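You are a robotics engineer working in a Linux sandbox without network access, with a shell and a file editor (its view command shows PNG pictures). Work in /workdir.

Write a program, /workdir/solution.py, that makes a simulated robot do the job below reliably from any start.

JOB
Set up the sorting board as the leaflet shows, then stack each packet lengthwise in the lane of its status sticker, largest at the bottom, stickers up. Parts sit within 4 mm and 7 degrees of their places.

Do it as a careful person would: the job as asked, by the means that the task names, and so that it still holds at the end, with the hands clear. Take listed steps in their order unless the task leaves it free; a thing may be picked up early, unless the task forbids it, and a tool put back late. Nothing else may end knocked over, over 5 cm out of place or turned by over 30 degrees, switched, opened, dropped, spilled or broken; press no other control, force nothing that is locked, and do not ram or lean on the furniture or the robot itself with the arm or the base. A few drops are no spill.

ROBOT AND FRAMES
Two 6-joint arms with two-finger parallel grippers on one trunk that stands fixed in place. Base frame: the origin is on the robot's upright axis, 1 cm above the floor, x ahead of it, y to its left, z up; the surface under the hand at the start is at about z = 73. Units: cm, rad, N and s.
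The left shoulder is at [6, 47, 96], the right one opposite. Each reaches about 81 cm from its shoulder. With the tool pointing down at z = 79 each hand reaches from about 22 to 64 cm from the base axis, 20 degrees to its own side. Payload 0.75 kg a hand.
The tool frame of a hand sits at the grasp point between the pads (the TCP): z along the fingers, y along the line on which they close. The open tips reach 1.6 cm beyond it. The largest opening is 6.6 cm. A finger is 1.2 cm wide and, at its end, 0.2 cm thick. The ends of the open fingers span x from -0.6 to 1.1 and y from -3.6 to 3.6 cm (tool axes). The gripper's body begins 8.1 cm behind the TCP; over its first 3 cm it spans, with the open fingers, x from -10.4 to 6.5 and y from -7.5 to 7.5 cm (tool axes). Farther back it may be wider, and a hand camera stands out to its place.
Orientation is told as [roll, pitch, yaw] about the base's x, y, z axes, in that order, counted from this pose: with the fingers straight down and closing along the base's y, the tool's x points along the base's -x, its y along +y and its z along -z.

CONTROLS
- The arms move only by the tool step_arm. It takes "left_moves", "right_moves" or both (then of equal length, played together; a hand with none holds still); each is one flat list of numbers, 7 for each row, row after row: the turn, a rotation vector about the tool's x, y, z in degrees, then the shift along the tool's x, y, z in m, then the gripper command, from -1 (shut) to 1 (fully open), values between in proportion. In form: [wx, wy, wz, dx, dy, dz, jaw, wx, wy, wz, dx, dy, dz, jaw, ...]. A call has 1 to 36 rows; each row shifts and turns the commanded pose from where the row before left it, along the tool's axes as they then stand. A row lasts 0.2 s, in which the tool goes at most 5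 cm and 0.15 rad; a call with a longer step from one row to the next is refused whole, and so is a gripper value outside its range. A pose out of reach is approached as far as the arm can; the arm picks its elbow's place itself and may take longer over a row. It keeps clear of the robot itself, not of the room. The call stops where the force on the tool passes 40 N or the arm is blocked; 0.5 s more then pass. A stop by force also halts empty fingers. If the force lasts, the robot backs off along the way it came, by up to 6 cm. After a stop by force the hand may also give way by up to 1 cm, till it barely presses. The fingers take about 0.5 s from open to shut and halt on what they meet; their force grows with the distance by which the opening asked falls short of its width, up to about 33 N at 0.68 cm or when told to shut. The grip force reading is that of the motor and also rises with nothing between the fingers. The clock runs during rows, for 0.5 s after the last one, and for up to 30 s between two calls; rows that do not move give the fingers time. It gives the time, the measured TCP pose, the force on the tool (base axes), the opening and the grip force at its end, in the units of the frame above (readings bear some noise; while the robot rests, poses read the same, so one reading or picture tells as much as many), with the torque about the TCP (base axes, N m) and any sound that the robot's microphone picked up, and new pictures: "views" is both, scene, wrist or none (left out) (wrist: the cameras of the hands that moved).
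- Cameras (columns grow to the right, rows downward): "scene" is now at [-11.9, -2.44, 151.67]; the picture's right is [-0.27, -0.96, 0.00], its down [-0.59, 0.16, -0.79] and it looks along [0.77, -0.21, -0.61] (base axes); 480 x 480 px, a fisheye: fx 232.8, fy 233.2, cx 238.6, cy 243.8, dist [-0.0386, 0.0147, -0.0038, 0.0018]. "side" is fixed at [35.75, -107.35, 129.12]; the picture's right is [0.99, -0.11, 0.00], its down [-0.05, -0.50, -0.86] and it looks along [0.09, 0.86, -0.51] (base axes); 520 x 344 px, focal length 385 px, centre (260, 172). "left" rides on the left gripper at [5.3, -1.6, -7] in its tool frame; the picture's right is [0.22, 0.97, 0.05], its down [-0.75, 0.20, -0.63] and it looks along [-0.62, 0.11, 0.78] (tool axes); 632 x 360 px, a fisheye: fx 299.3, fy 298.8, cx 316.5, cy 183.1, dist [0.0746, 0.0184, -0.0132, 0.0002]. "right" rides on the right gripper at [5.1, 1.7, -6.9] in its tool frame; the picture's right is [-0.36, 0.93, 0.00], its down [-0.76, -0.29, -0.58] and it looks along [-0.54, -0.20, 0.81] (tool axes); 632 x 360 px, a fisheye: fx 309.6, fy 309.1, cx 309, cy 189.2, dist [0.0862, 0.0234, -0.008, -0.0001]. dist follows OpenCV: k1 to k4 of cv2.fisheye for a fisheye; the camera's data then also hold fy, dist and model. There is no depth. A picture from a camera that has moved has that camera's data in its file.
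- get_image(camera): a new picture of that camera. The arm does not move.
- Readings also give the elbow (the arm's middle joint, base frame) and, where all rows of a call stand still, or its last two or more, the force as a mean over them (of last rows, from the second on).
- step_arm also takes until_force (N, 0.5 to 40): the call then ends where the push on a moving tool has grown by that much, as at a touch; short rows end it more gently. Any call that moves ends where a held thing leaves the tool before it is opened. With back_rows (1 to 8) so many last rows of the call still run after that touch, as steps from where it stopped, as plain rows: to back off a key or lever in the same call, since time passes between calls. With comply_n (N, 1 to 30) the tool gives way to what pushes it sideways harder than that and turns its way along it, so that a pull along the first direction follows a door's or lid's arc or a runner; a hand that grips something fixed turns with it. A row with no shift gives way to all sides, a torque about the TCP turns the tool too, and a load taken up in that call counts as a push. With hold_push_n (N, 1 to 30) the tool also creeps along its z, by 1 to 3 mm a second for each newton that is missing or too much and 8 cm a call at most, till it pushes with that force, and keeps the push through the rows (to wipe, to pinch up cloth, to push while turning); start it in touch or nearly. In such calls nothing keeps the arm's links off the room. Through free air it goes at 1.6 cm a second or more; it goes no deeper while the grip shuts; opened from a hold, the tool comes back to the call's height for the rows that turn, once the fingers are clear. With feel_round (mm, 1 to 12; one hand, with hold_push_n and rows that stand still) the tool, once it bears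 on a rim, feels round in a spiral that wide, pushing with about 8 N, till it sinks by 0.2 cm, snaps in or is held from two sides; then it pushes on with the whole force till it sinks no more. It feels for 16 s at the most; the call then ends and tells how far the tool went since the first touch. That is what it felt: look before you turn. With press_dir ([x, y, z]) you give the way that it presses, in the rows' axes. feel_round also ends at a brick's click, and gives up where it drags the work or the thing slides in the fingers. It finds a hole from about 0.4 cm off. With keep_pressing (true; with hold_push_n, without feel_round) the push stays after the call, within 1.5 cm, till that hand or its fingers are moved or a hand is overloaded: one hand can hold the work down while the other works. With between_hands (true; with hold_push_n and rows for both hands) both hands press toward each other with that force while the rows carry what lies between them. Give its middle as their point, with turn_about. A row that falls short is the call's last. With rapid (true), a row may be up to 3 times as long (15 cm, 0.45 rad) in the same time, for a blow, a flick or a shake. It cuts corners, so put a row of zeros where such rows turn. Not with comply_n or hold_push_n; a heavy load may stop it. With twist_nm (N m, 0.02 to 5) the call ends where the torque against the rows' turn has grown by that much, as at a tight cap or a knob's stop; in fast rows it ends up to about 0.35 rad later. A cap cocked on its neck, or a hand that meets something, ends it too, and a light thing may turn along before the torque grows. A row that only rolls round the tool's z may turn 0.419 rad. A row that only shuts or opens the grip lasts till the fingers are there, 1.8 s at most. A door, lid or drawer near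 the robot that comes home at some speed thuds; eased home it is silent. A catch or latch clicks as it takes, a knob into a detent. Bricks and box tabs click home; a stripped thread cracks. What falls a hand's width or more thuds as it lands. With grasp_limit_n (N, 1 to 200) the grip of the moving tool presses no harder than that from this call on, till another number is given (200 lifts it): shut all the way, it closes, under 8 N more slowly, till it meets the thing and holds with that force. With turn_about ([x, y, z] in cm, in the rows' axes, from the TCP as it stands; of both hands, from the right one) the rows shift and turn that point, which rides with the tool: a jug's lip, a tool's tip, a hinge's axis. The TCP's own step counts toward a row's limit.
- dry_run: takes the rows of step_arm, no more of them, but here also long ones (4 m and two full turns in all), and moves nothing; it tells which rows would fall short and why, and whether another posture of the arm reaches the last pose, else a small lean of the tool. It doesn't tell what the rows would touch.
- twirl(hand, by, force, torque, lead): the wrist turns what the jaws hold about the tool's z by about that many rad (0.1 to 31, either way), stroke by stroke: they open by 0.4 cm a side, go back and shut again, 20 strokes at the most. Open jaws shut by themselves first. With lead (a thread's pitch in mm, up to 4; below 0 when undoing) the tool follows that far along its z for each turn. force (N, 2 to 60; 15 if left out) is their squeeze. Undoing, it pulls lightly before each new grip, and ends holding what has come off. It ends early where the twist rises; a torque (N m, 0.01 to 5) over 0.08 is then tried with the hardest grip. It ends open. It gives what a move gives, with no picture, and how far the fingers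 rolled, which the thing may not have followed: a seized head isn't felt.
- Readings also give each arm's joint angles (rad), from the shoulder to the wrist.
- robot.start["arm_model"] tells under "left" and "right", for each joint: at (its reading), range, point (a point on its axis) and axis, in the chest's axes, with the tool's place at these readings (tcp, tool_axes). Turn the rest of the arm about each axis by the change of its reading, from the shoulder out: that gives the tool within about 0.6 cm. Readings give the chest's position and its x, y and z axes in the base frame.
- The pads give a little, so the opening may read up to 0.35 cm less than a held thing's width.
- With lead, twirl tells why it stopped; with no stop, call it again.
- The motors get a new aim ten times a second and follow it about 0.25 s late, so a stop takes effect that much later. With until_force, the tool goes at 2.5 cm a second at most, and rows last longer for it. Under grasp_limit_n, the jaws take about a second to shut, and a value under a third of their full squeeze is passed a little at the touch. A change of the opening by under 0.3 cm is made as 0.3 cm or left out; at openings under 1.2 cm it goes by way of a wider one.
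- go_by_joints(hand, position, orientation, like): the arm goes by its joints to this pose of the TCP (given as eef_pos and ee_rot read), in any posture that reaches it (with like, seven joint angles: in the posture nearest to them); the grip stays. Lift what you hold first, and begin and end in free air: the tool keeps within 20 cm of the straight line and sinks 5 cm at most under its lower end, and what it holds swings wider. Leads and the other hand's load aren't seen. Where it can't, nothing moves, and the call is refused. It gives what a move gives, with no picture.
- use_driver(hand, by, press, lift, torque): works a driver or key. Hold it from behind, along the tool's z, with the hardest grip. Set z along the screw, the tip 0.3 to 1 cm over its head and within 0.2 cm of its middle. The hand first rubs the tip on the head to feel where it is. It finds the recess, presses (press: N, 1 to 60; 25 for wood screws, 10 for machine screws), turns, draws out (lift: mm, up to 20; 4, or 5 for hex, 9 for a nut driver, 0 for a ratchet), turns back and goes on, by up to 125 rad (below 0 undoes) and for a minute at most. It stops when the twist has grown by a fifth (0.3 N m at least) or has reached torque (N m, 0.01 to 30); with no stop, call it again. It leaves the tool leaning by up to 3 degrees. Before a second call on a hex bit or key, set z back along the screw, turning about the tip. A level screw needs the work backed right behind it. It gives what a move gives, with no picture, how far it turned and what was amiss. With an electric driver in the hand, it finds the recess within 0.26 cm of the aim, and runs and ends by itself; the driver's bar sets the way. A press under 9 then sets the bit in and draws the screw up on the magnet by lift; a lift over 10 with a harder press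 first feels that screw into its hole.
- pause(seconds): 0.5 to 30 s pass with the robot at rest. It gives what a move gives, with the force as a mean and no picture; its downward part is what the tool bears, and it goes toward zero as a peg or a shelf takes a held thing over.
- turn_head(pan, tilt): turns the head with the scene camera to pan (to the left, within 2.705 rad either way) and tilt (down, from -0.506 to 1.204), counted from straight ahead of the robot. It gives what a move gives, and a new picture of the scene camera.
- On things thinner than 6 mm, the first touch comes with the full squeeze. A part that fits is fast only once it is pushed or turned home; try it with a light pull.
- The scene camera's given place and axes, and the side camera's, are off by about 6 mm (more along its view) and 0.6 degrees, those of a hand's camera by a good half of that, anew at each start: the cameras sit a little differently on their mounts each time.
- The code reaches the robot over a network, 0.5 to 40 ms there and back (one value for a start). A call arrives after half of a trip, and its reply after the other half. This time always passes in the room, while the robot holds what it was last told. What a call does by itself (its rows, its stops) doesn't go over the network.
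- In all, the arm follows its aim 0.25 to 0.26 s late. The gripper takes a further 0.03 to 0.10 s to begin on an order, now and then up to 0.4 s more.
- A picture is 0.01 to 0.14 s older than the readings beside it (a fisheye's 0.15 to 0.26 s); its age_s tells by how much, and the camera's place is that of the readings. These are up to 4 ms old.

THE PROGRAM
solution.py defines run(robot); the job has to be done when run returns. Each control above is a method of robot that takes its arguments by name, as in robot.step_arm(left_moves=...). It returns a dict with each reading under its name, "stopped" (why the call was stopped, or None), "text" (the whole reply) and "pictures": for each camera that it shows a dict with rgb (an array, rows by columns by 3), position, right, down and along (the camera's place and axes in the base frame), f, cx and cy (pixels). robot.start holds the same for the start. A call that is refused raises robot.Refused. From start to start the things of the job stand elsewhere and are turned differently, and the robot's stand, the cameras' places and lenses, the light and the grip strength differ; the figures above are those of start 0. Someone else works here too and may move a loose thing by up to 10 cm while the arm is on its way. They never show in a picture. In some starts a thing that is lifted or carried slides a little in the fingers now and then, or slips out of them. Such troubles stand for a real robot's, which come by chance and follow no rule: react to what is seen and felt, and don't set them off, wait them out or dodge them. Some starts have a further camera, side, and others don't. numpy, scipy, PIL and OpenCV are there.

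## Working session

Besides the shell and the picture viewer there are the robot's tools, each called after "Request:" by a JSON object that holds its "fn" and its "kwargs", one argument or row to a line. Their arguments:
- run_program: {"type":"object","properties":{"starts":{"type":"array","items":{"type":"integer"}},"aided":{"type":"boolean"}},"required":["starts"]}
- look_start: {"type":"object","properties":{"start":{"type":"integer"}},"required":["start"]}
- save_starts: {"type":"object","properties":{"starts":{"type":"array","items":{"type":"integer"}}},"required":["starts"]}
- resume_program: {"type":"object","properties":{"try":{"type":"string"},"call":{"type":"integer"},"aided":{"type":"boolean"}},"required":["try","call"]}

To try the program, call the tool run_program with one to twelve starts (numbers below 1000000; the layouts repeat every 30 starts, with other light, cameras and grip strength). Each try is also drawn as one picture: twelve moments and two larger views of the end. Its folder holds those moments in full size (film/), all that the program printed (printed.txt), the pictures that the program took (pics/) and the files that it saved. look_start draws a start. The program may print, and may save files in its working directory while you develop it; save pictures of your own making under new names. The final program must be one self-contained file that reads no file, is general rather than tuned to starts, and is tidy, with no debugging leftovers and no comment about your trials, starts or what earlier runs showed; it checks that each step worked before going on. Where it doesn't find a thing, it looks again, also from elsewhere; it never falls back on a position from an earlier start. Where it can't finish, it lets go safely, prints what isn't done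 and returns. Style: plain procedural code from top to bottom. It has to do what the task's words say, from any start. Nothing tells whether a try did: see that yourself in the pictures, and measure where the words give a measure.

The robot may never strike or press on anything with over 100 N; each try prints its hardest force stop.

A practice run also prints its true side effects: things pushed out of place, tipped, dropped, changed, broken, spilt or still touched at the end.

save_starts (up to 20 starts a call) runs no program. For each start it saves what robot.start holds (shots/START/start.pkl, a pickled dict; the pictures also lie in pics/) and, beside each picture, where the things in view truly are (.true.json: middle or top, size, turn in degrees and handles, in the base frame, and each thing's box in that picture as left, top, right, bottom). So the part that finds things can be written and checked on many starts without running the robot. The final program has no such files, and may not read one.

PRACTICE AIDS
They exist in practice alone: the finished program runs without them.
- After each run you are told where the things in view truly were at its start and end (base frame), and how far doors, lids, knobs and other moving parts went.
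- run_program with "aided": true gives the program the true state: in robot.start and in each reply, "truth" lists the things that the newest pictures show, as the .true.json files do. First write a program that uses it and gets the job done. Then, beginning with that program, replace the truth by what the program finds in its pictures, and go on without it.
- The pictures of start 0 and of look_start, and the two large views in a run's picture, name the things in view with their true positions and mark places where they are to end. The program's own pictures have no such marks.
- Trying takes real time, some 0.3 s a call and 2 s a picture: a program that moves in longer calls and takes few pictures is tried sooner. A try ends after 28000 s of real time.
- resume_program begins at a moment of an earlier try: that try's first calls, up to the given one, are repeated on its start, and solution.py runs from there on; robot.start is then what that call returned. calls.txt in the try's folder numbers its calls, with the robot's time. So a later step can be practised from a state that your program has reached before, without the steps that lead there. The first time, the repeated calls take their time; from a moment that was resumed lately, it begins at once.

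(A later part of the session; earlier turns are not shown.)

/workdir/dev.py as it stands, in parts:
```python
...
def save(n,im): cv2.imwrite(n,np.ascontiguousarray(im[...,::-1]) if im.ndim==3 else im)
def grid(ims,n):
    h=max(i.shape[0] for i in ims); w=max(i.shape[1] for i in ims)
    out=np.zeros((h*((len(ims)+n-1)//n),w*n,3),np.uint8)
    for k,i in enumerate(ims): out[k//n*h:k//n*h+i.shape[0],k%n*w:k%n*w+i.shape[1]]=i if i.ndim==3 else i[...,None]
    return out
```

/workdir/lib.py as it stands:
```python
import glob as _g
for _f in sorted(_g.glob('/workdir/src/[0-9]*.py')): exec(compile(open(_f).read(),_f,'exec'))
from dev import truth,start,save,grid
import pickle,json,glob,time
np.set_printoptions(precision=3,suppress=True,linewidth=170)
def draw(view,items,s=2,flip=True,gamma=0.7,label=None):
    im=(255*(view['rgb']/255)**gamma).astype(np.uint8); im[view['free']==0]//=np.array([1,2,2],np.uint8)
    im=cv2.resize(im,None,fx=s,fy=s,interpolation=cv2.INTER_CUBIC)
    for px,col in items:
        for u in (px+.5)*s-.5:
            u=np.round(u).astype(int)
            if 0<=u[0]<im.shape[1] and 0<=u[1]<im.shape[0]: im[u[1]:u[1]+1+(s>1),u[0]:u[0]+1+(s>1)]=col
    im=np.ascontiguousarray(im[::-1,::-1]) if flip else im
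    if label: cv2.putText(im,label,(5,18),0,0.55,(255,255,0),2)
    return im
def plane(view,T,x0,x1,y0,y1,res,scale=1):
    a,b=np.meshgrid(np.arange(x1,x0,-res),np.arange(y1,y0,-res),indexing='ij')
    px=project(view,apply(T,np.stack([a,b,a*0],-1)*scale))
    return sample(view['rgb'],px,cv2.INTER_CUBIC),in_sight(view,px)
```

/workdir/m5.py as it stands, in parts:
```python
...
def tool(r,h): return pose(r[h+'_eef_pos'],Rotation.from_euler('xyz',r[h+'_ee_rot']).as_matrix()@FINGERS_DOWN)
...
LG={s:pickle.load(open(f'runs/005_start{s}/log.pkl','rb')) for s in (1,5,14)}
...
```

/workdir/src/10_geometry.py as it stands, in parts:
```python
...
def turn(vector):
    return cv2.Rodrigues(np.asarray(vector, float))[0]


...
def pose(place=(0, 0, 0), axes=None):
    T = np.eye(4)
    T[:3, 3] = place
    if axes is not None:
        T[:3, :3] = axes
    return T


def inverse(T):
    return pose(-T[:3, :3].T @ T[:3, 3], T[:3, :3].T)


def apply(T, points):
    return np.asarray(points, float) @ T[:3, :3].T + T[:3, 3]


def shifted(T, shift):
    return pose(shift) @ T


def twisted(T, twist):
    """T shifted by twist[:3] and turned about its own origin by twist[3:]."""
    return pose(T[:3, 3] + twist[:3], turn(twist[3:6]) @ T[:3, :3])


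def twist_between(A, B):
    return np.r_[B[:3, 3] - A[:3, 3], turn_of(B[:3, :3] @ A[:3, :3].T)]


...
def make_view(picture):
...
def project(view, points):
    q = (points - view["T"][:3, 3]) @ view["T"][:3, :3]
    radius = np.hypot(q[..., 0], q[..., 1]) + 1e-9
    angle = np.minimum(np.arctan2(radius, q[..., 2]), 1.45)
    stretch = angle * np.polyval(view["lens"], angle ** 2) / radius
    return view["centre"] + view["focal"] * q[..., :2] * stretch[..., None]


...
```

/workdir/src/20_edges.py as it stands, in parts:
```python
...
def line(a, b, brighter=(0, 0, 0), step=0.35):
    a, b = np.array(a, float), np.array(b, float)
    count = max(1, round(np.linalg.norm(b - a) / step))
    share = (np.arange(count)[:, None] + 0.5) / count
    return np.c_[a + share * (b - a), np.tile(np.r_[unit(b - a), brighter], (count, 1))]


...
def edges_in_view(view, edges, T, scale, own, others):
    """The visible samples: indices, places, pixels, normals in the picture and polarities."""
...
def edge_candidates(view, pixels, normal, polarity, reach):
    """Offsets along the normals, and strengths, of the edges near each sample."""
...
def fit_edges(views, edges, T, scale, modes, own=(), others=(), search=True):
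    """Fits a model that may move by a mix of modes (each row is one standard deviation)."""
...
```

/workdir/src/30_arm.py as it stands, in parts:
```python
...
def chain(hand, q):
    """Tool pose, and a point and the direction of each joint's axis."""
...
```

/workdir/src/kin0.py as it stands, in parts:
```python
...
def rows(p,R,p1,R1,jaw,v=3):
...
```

View /workdir/v/a.png

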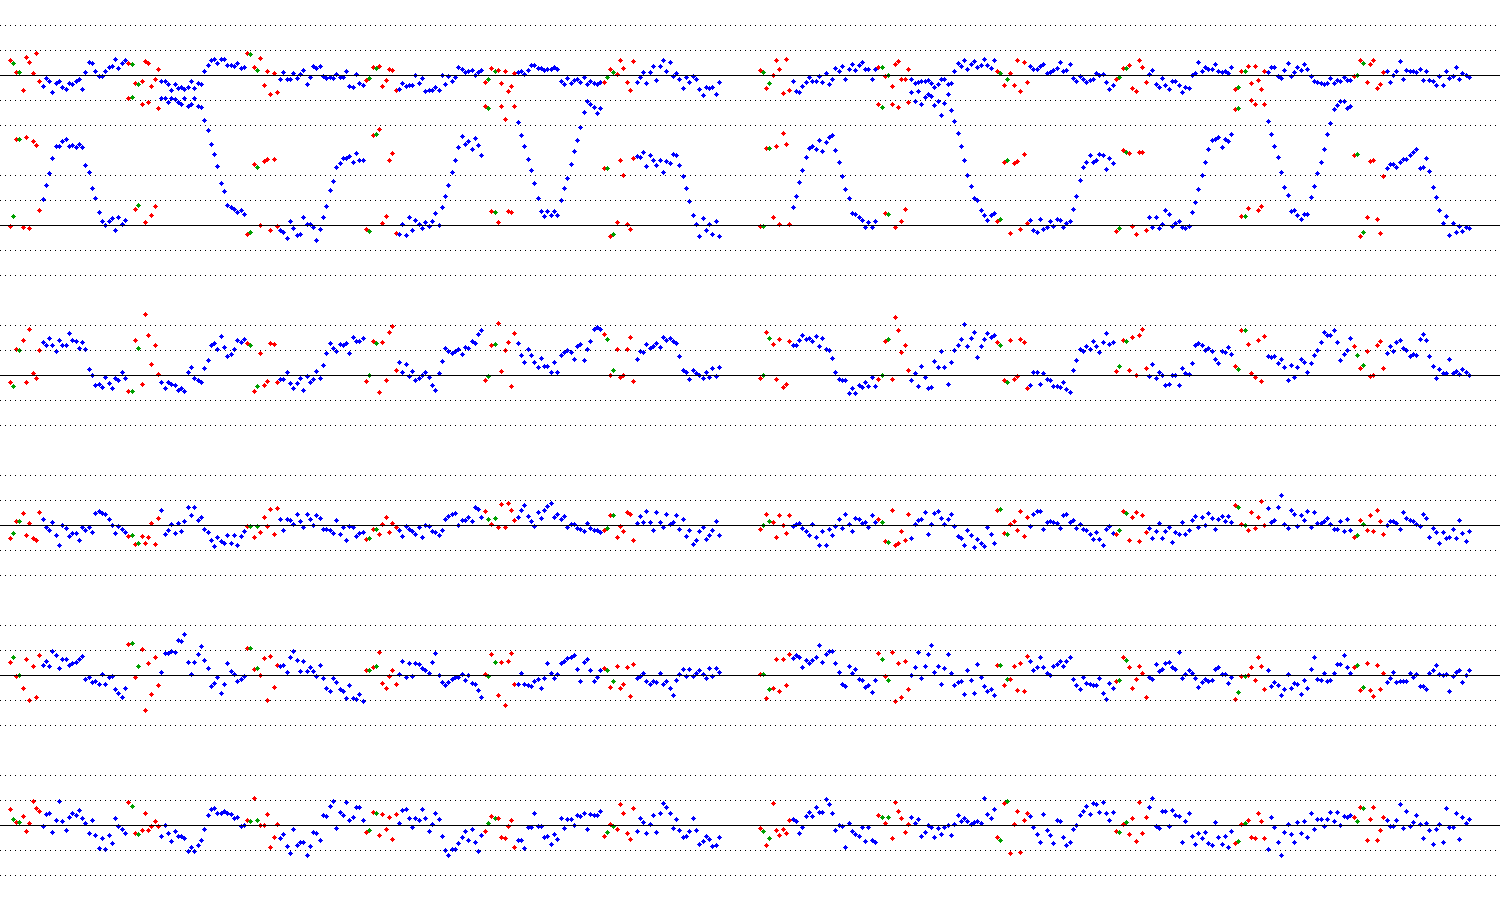

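```bash
cd /workdir; python3 - <<'E'
from lib import *
A=[];Bk=[];rows=[]
for s in (3,6):
    L=pickle.load(open(f'runs/006_start{s}/log.pkl','rb'))
    S=[l for l in L if l[1]=='small']; e=np.array([l[3]-l[2][-1] for l in S]).reshape(-1,26,6)
    for x in e:
        f=x[2:10]; b=x[15:23][::-1]; A.append(f-f.mean(0)); Bk.append(b-b.mean(0))
    for l in L:
        if l[1]=='big':
            T,P,_=chain(l[0],l[3]); r=np.linalg.norm((np.r_[P,T[None,:3,3]]-P[0])[:,:2],axis=1)
            rows.append(np.r_[l[3]-l[2][-1],np.sign(l[2][1]-l[2][0]),.52*r[2]+.32*(r[2]+r[3])/2+.41*(r[3]+r[4])/2+.115*r[4]+.6*r[5],.32*(r[3]-r[2])/2+.41*((r[3]+r[4])/2-r[2])+.115*(r[4]-r[2])+.6*(r[5]-r[2]),r[2],r[5]])
A=np.array(A);Bk=np.array(Bk); print('std',A.std((0,1))*1000,'corr fwd/back',(A*Bk).mean((0,1))/A.std((0,1))/Bk.std((0,1)),'lag1',(A[:,1:]*A[:,:-1]).mean((0,1))/A.var((0,1)))
R=np.array(rows)
for j,c in ((1,R[:,14]*.45+R[:,15]*.55),(2,R[:,15]-R[:,14])):
    for d in (1,-1):
        m=R[:,6+j]==d; p=np.polyfit(c[m],R[m,j],1); print(j,d,p*1000,(np.polyval(p,c[m])-R[m,j]).std()*1000,np.unique(c.round(0)))
E
cat > m6.py <<'E'
exec(open('m5.py').read().split("print(np.mean")[0])
C={}
for s in (5,1,14):
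    G=[f for f in F if f['s']==s and f['sup']>.74]; B0=shifted(G[0]['B'],[0,0,.1])
    S1=np.r_[[.012]*3,[.06]*3,[.35]*3,[.004]*3]; S=np.r_[2,2,.05,.02,.02,S1,S1]
    def res(z,raw=False):
        x=z*S; B=twisted(B0,np.r_[x[:3],0,0,x[3]]); out=[]
        for f in G:
            y=x[5:17] if f['h']=='left' else x[17:]
            T=chain(f['h'],f['q']+y[:6])[0]@f['fix']@pose(y[6:9],turn(y[9:12]))
            m=f['rel'].copy(); c=inverse(f['Tt'])@f['v']['T']; m=m@c; m[:3,3]*=1+x[4]
            out.append(twist_between(T,B@m@inverse(c)))
        if raw: return np.array(out)
        return np.r_[(np.array(out)/([.03]*3+[.0015]*3)).ravel(),z]
    o=least_squares(res,np.zeros(len(S)));o=least_squares(res,o.x,loss='soft_l1',f_scale=2,max_nfev=12); r=res(o.x,True); x=o.x*S
    print(s,len(G),r[:,:3].std(0),r[:,3:].std(0)/DEG,x[:5])
    for h,y in (('left',x[5:17]),('right',x[17:])):
        print(y[6:9])
        for r in LG[s]:
            if r.get('tag')=='jaw' and h in r['pictures']:
                v=make_view(r['pictures'][h]); v['T']=pose(y[6:9],turn(y[9:12]))@inverse(tool(r,h))@v['T']; C.setdefault((s,h),[]).append((r[h+'_opening'],v))
pickle.dump(C,open('jaws.pkl','wb'))
ims=[]
for k in ((14,'right'),(1,'left')):
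    print([c[0] for c in C[k]])
    for o,v in (C[k][0],C[k][2],C[k][4]):
        it=[]
        for s in (1,-1):
            for z in range(-6,2): it.append((project(v,line((-2,s*o/2,z),(2,s*o/2,z),step=.1)[:,:3]),(255,0,0) if z%2 else (0,255,0)))
            for x in (-2,-1,0,1,2): it.append((project(v,line((x,s*o/2,-6),(x,s*o/2,1.6),step=.1)[:,:3]),(255,255,0) if x else (0,255,255)))
        ims.append(draw(v,it,1,gamma=.5))
save('v/a.png',grid(ims,3))
E
python3 m6.py
```

```text
std [1.718 4.789 2.634 2.673 2.892 3.378] corr fwd/back [ 0.194  0.48  -0.017 -0.253 -0.056  0.184] lag1 [-0.103  0.592  0.113 -0.04   0.04  -0.015]
1 1 [ 0.223 -4.618] 2.4206758525460796 [14. 15. 20. 21. 22. 39. 40. 41.]
1 -1 [ 0.888 12.821] 2.572457719751979 [14. 15. 20. 21. 22. 39. 40. 41.]
2 1 [ 0.172 -5.551] 3.3053561856457168 [19. 20. 22. 23. 24. 25. 26. 27. 28. 29. 30. 31. 32. 33. 34.]
2 -1 [0.361 4.099] 2.9808730712563967 [19. 20. 22. 23. 24. 25. 26. 27. 28. 29. 30. 31. 32. 33. 34.]
5 25 [0.092 0.028 0.091] [0.124 0.11  0.08 ] [ 0.394 -0.145  0.098  0.013 -0.001]
[-0.252  0.045 -0.107]
[0.086 0.516 0.037]
1 29 [0.047 0.044 0.042] [0.121 0.125 0.06 ] [ 0.004  0.538  0.376 -0.021  0.002]
[ 0.336 -0.038  0.273]
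[ 0.483  0.271 -0.738]
14 29 [0.021 0.018 0.024] [0.058 0.077 0.048] [ 0.326  0.396  0.094 -0.009 -0.   ]
[-0.392 -0.023  0.881]
[ 0.214  0.186 -0.027]
[6.6, 5.0, 3.3, 1.7, 0.59, 0.0, 6.56]
[6.6, 5.0, 3.28, 1.68, 0.6, 0.0, 6.6]
```

View /workdir/v/a.png

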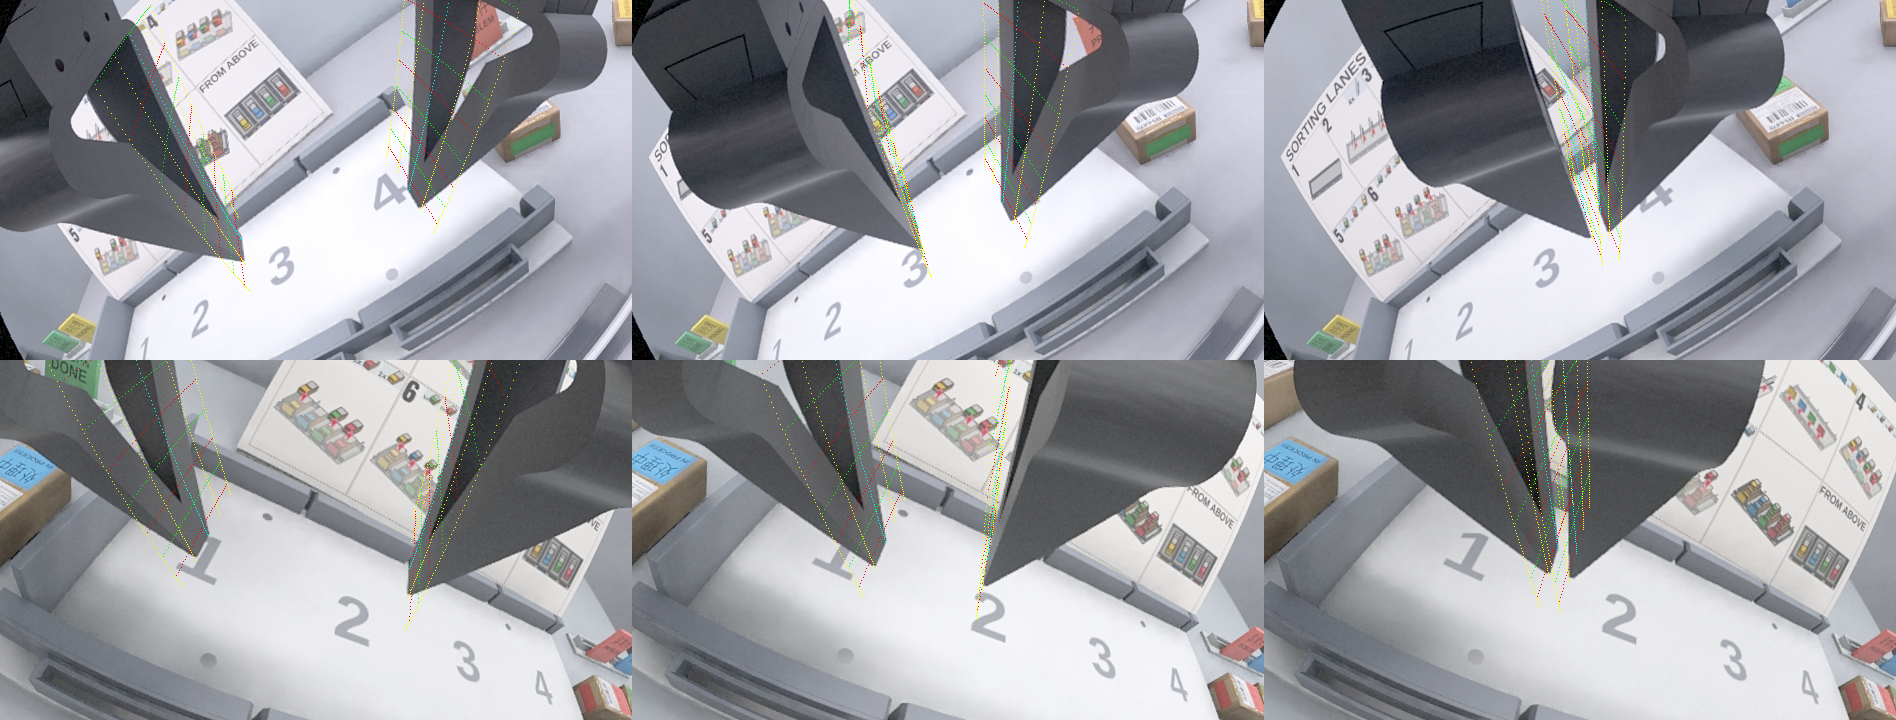

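```bash
cd /workdir
cat > m7.py <<'E'
from lib import *
from scipy.optimize import least_squares
C=pickle.load(open('jaws.pkl','rb')); K=list(C)
def model(p,o):
    xa,xb,y0,x1,y1,th,x2,y2,zt=p; E=[]
    for s in (1,-1):
        a=np.array([xa,s*(o/2+y0),zt]);b=np.array([xb,s*(o/2+y0),zt]);c=np.array([x1,s*(o/2+y1),-3]);d=b+[0,s*th,0];e=np.array([x2,s*(o/2+y2),-2])
        for u,v,br,n in ((a,c,-X,25),(a,b,Z,10),(d,e,(0,s,0),25)): E.append(line(u,v,br,np.linalg.norm(u-v)/n))
    return np.concatenate(E)
x=np.r_[-.2,1.05,0,-1.2,0.05,.2,2.2,1.5,1.6,np.zeros(36)]
for i,k in enumerate(K):
    o,v=C[k][0]; f=fit_edges([v],model(x[:9],o),pose(),1,np.eye(6)[:3]*.3); x[9+6*i:12+6*i]=f['T'][:3,3]
x0=x.copy(); x0[9:]=0
for wd in (5,4,3,2,1.5,1):
    obs=[]
    for i,k in enumerate(K):
        for o,v in C[k][:2]:
            T=pose(x[9+6*i:12+6*i],turn(x[12+6*i:15+6*i]))
            idx,P,px,nr,pol=edges_in_view(v,model(x[:9],o),T,1,(),())
            off,pw=edge_candidates(v,px,nr,pol,12); w=pw**2/(pw**2+.1**2)*np.exp(-.5*(off/wd)**2); pk=w.argmax(1); r=np.arange(len(pk))
            obs.append((i,o,v,idx,px+nr*off[r,pk,None],nr,w[r,pk]))
    def res(x):
        return np.r_[np.concatenate([((project(v,apply(pose(x[9+6*i:12+6*i],turn(x[12+6*i:15+6*i])),model(x[:9],o)[idx,:3]))-px)*nr).sum(1)*w**.5 for i,o,v,idx,px,nr,w in obs]),(x-x0)/np.r_[1,1,.03,1,1,1,1,1,.3,[.15,.15,.15,.003,.003,.003]*6]]
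    s=least_squares(res,x); x=s.x
print(x[:9],s.fun[:-45].std(),np.mean(np.concatenate([o[-1] for o in obs]))); print(x[9:].reshape(6,6))
SEC=[(1.6,-.3,1.1,.25),(-3.2,-1.5,2.7,1.95),(-4.2,-2.4,3.2,2.1),(-5.4,-2.5,3.1,2.1),(-6.4,-1.9,2.4,2.1),(-8.1,-1.9,2.2,2.1)]
ims=[]
for i,j in ((5,0),(2,2),(5,4),(0,4),(1,0),(3,1)):
    o,v=C[K[i]][j]; T=pose(x[9+6*i:12+6*i],turn(x[12+6*i:15+6*i]))
    for s in (1,-1):
        ring=[np.array([(xx,s*(o/2+y),z) for xx in (a,b) for y in (0,t)]) for z,a,b,t in SEC]
        for A,B in zip(ring,ring[1:]):
            P=np.concatenate([A+(B-A)*u for u in np.linspace(0,1,5)])
            cv2.fillConvexPoly(v['free'],cv2.convexHull(project(v,apply(T,P)).astype(np.int32)),0)
    ims.append(draw(v,[(project(v,apply(T,model(x[:9],o)[:,:3])),(0,255,0))],1,gamma=.5))
save('v/a.png',grid(ims,3))
E
python3 m7.py
```

```text
[-0.167  0.807  0.008 -1.798  0.453  0.221  1.542  1.784  1.609] 0.3118394328105061 0.8219312153964076
[[ 0.008 -0.003  0.066 -0.001  0.001  0.006]
 [-0.021  0.01   0.021  0.003 -0.    -0.002]
 [ 0.001  0.038  0.013  0.    -0.    -0.002]
 [ 0.025 -0.07  -0.1   -0.001  0.001 -0.001]
 [-0.027 -0.013 -0.005 -0.001 -0.    -0.002]
 [-0.019 -0.005  0.012 -0.002 -0.001  0.003]]
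```

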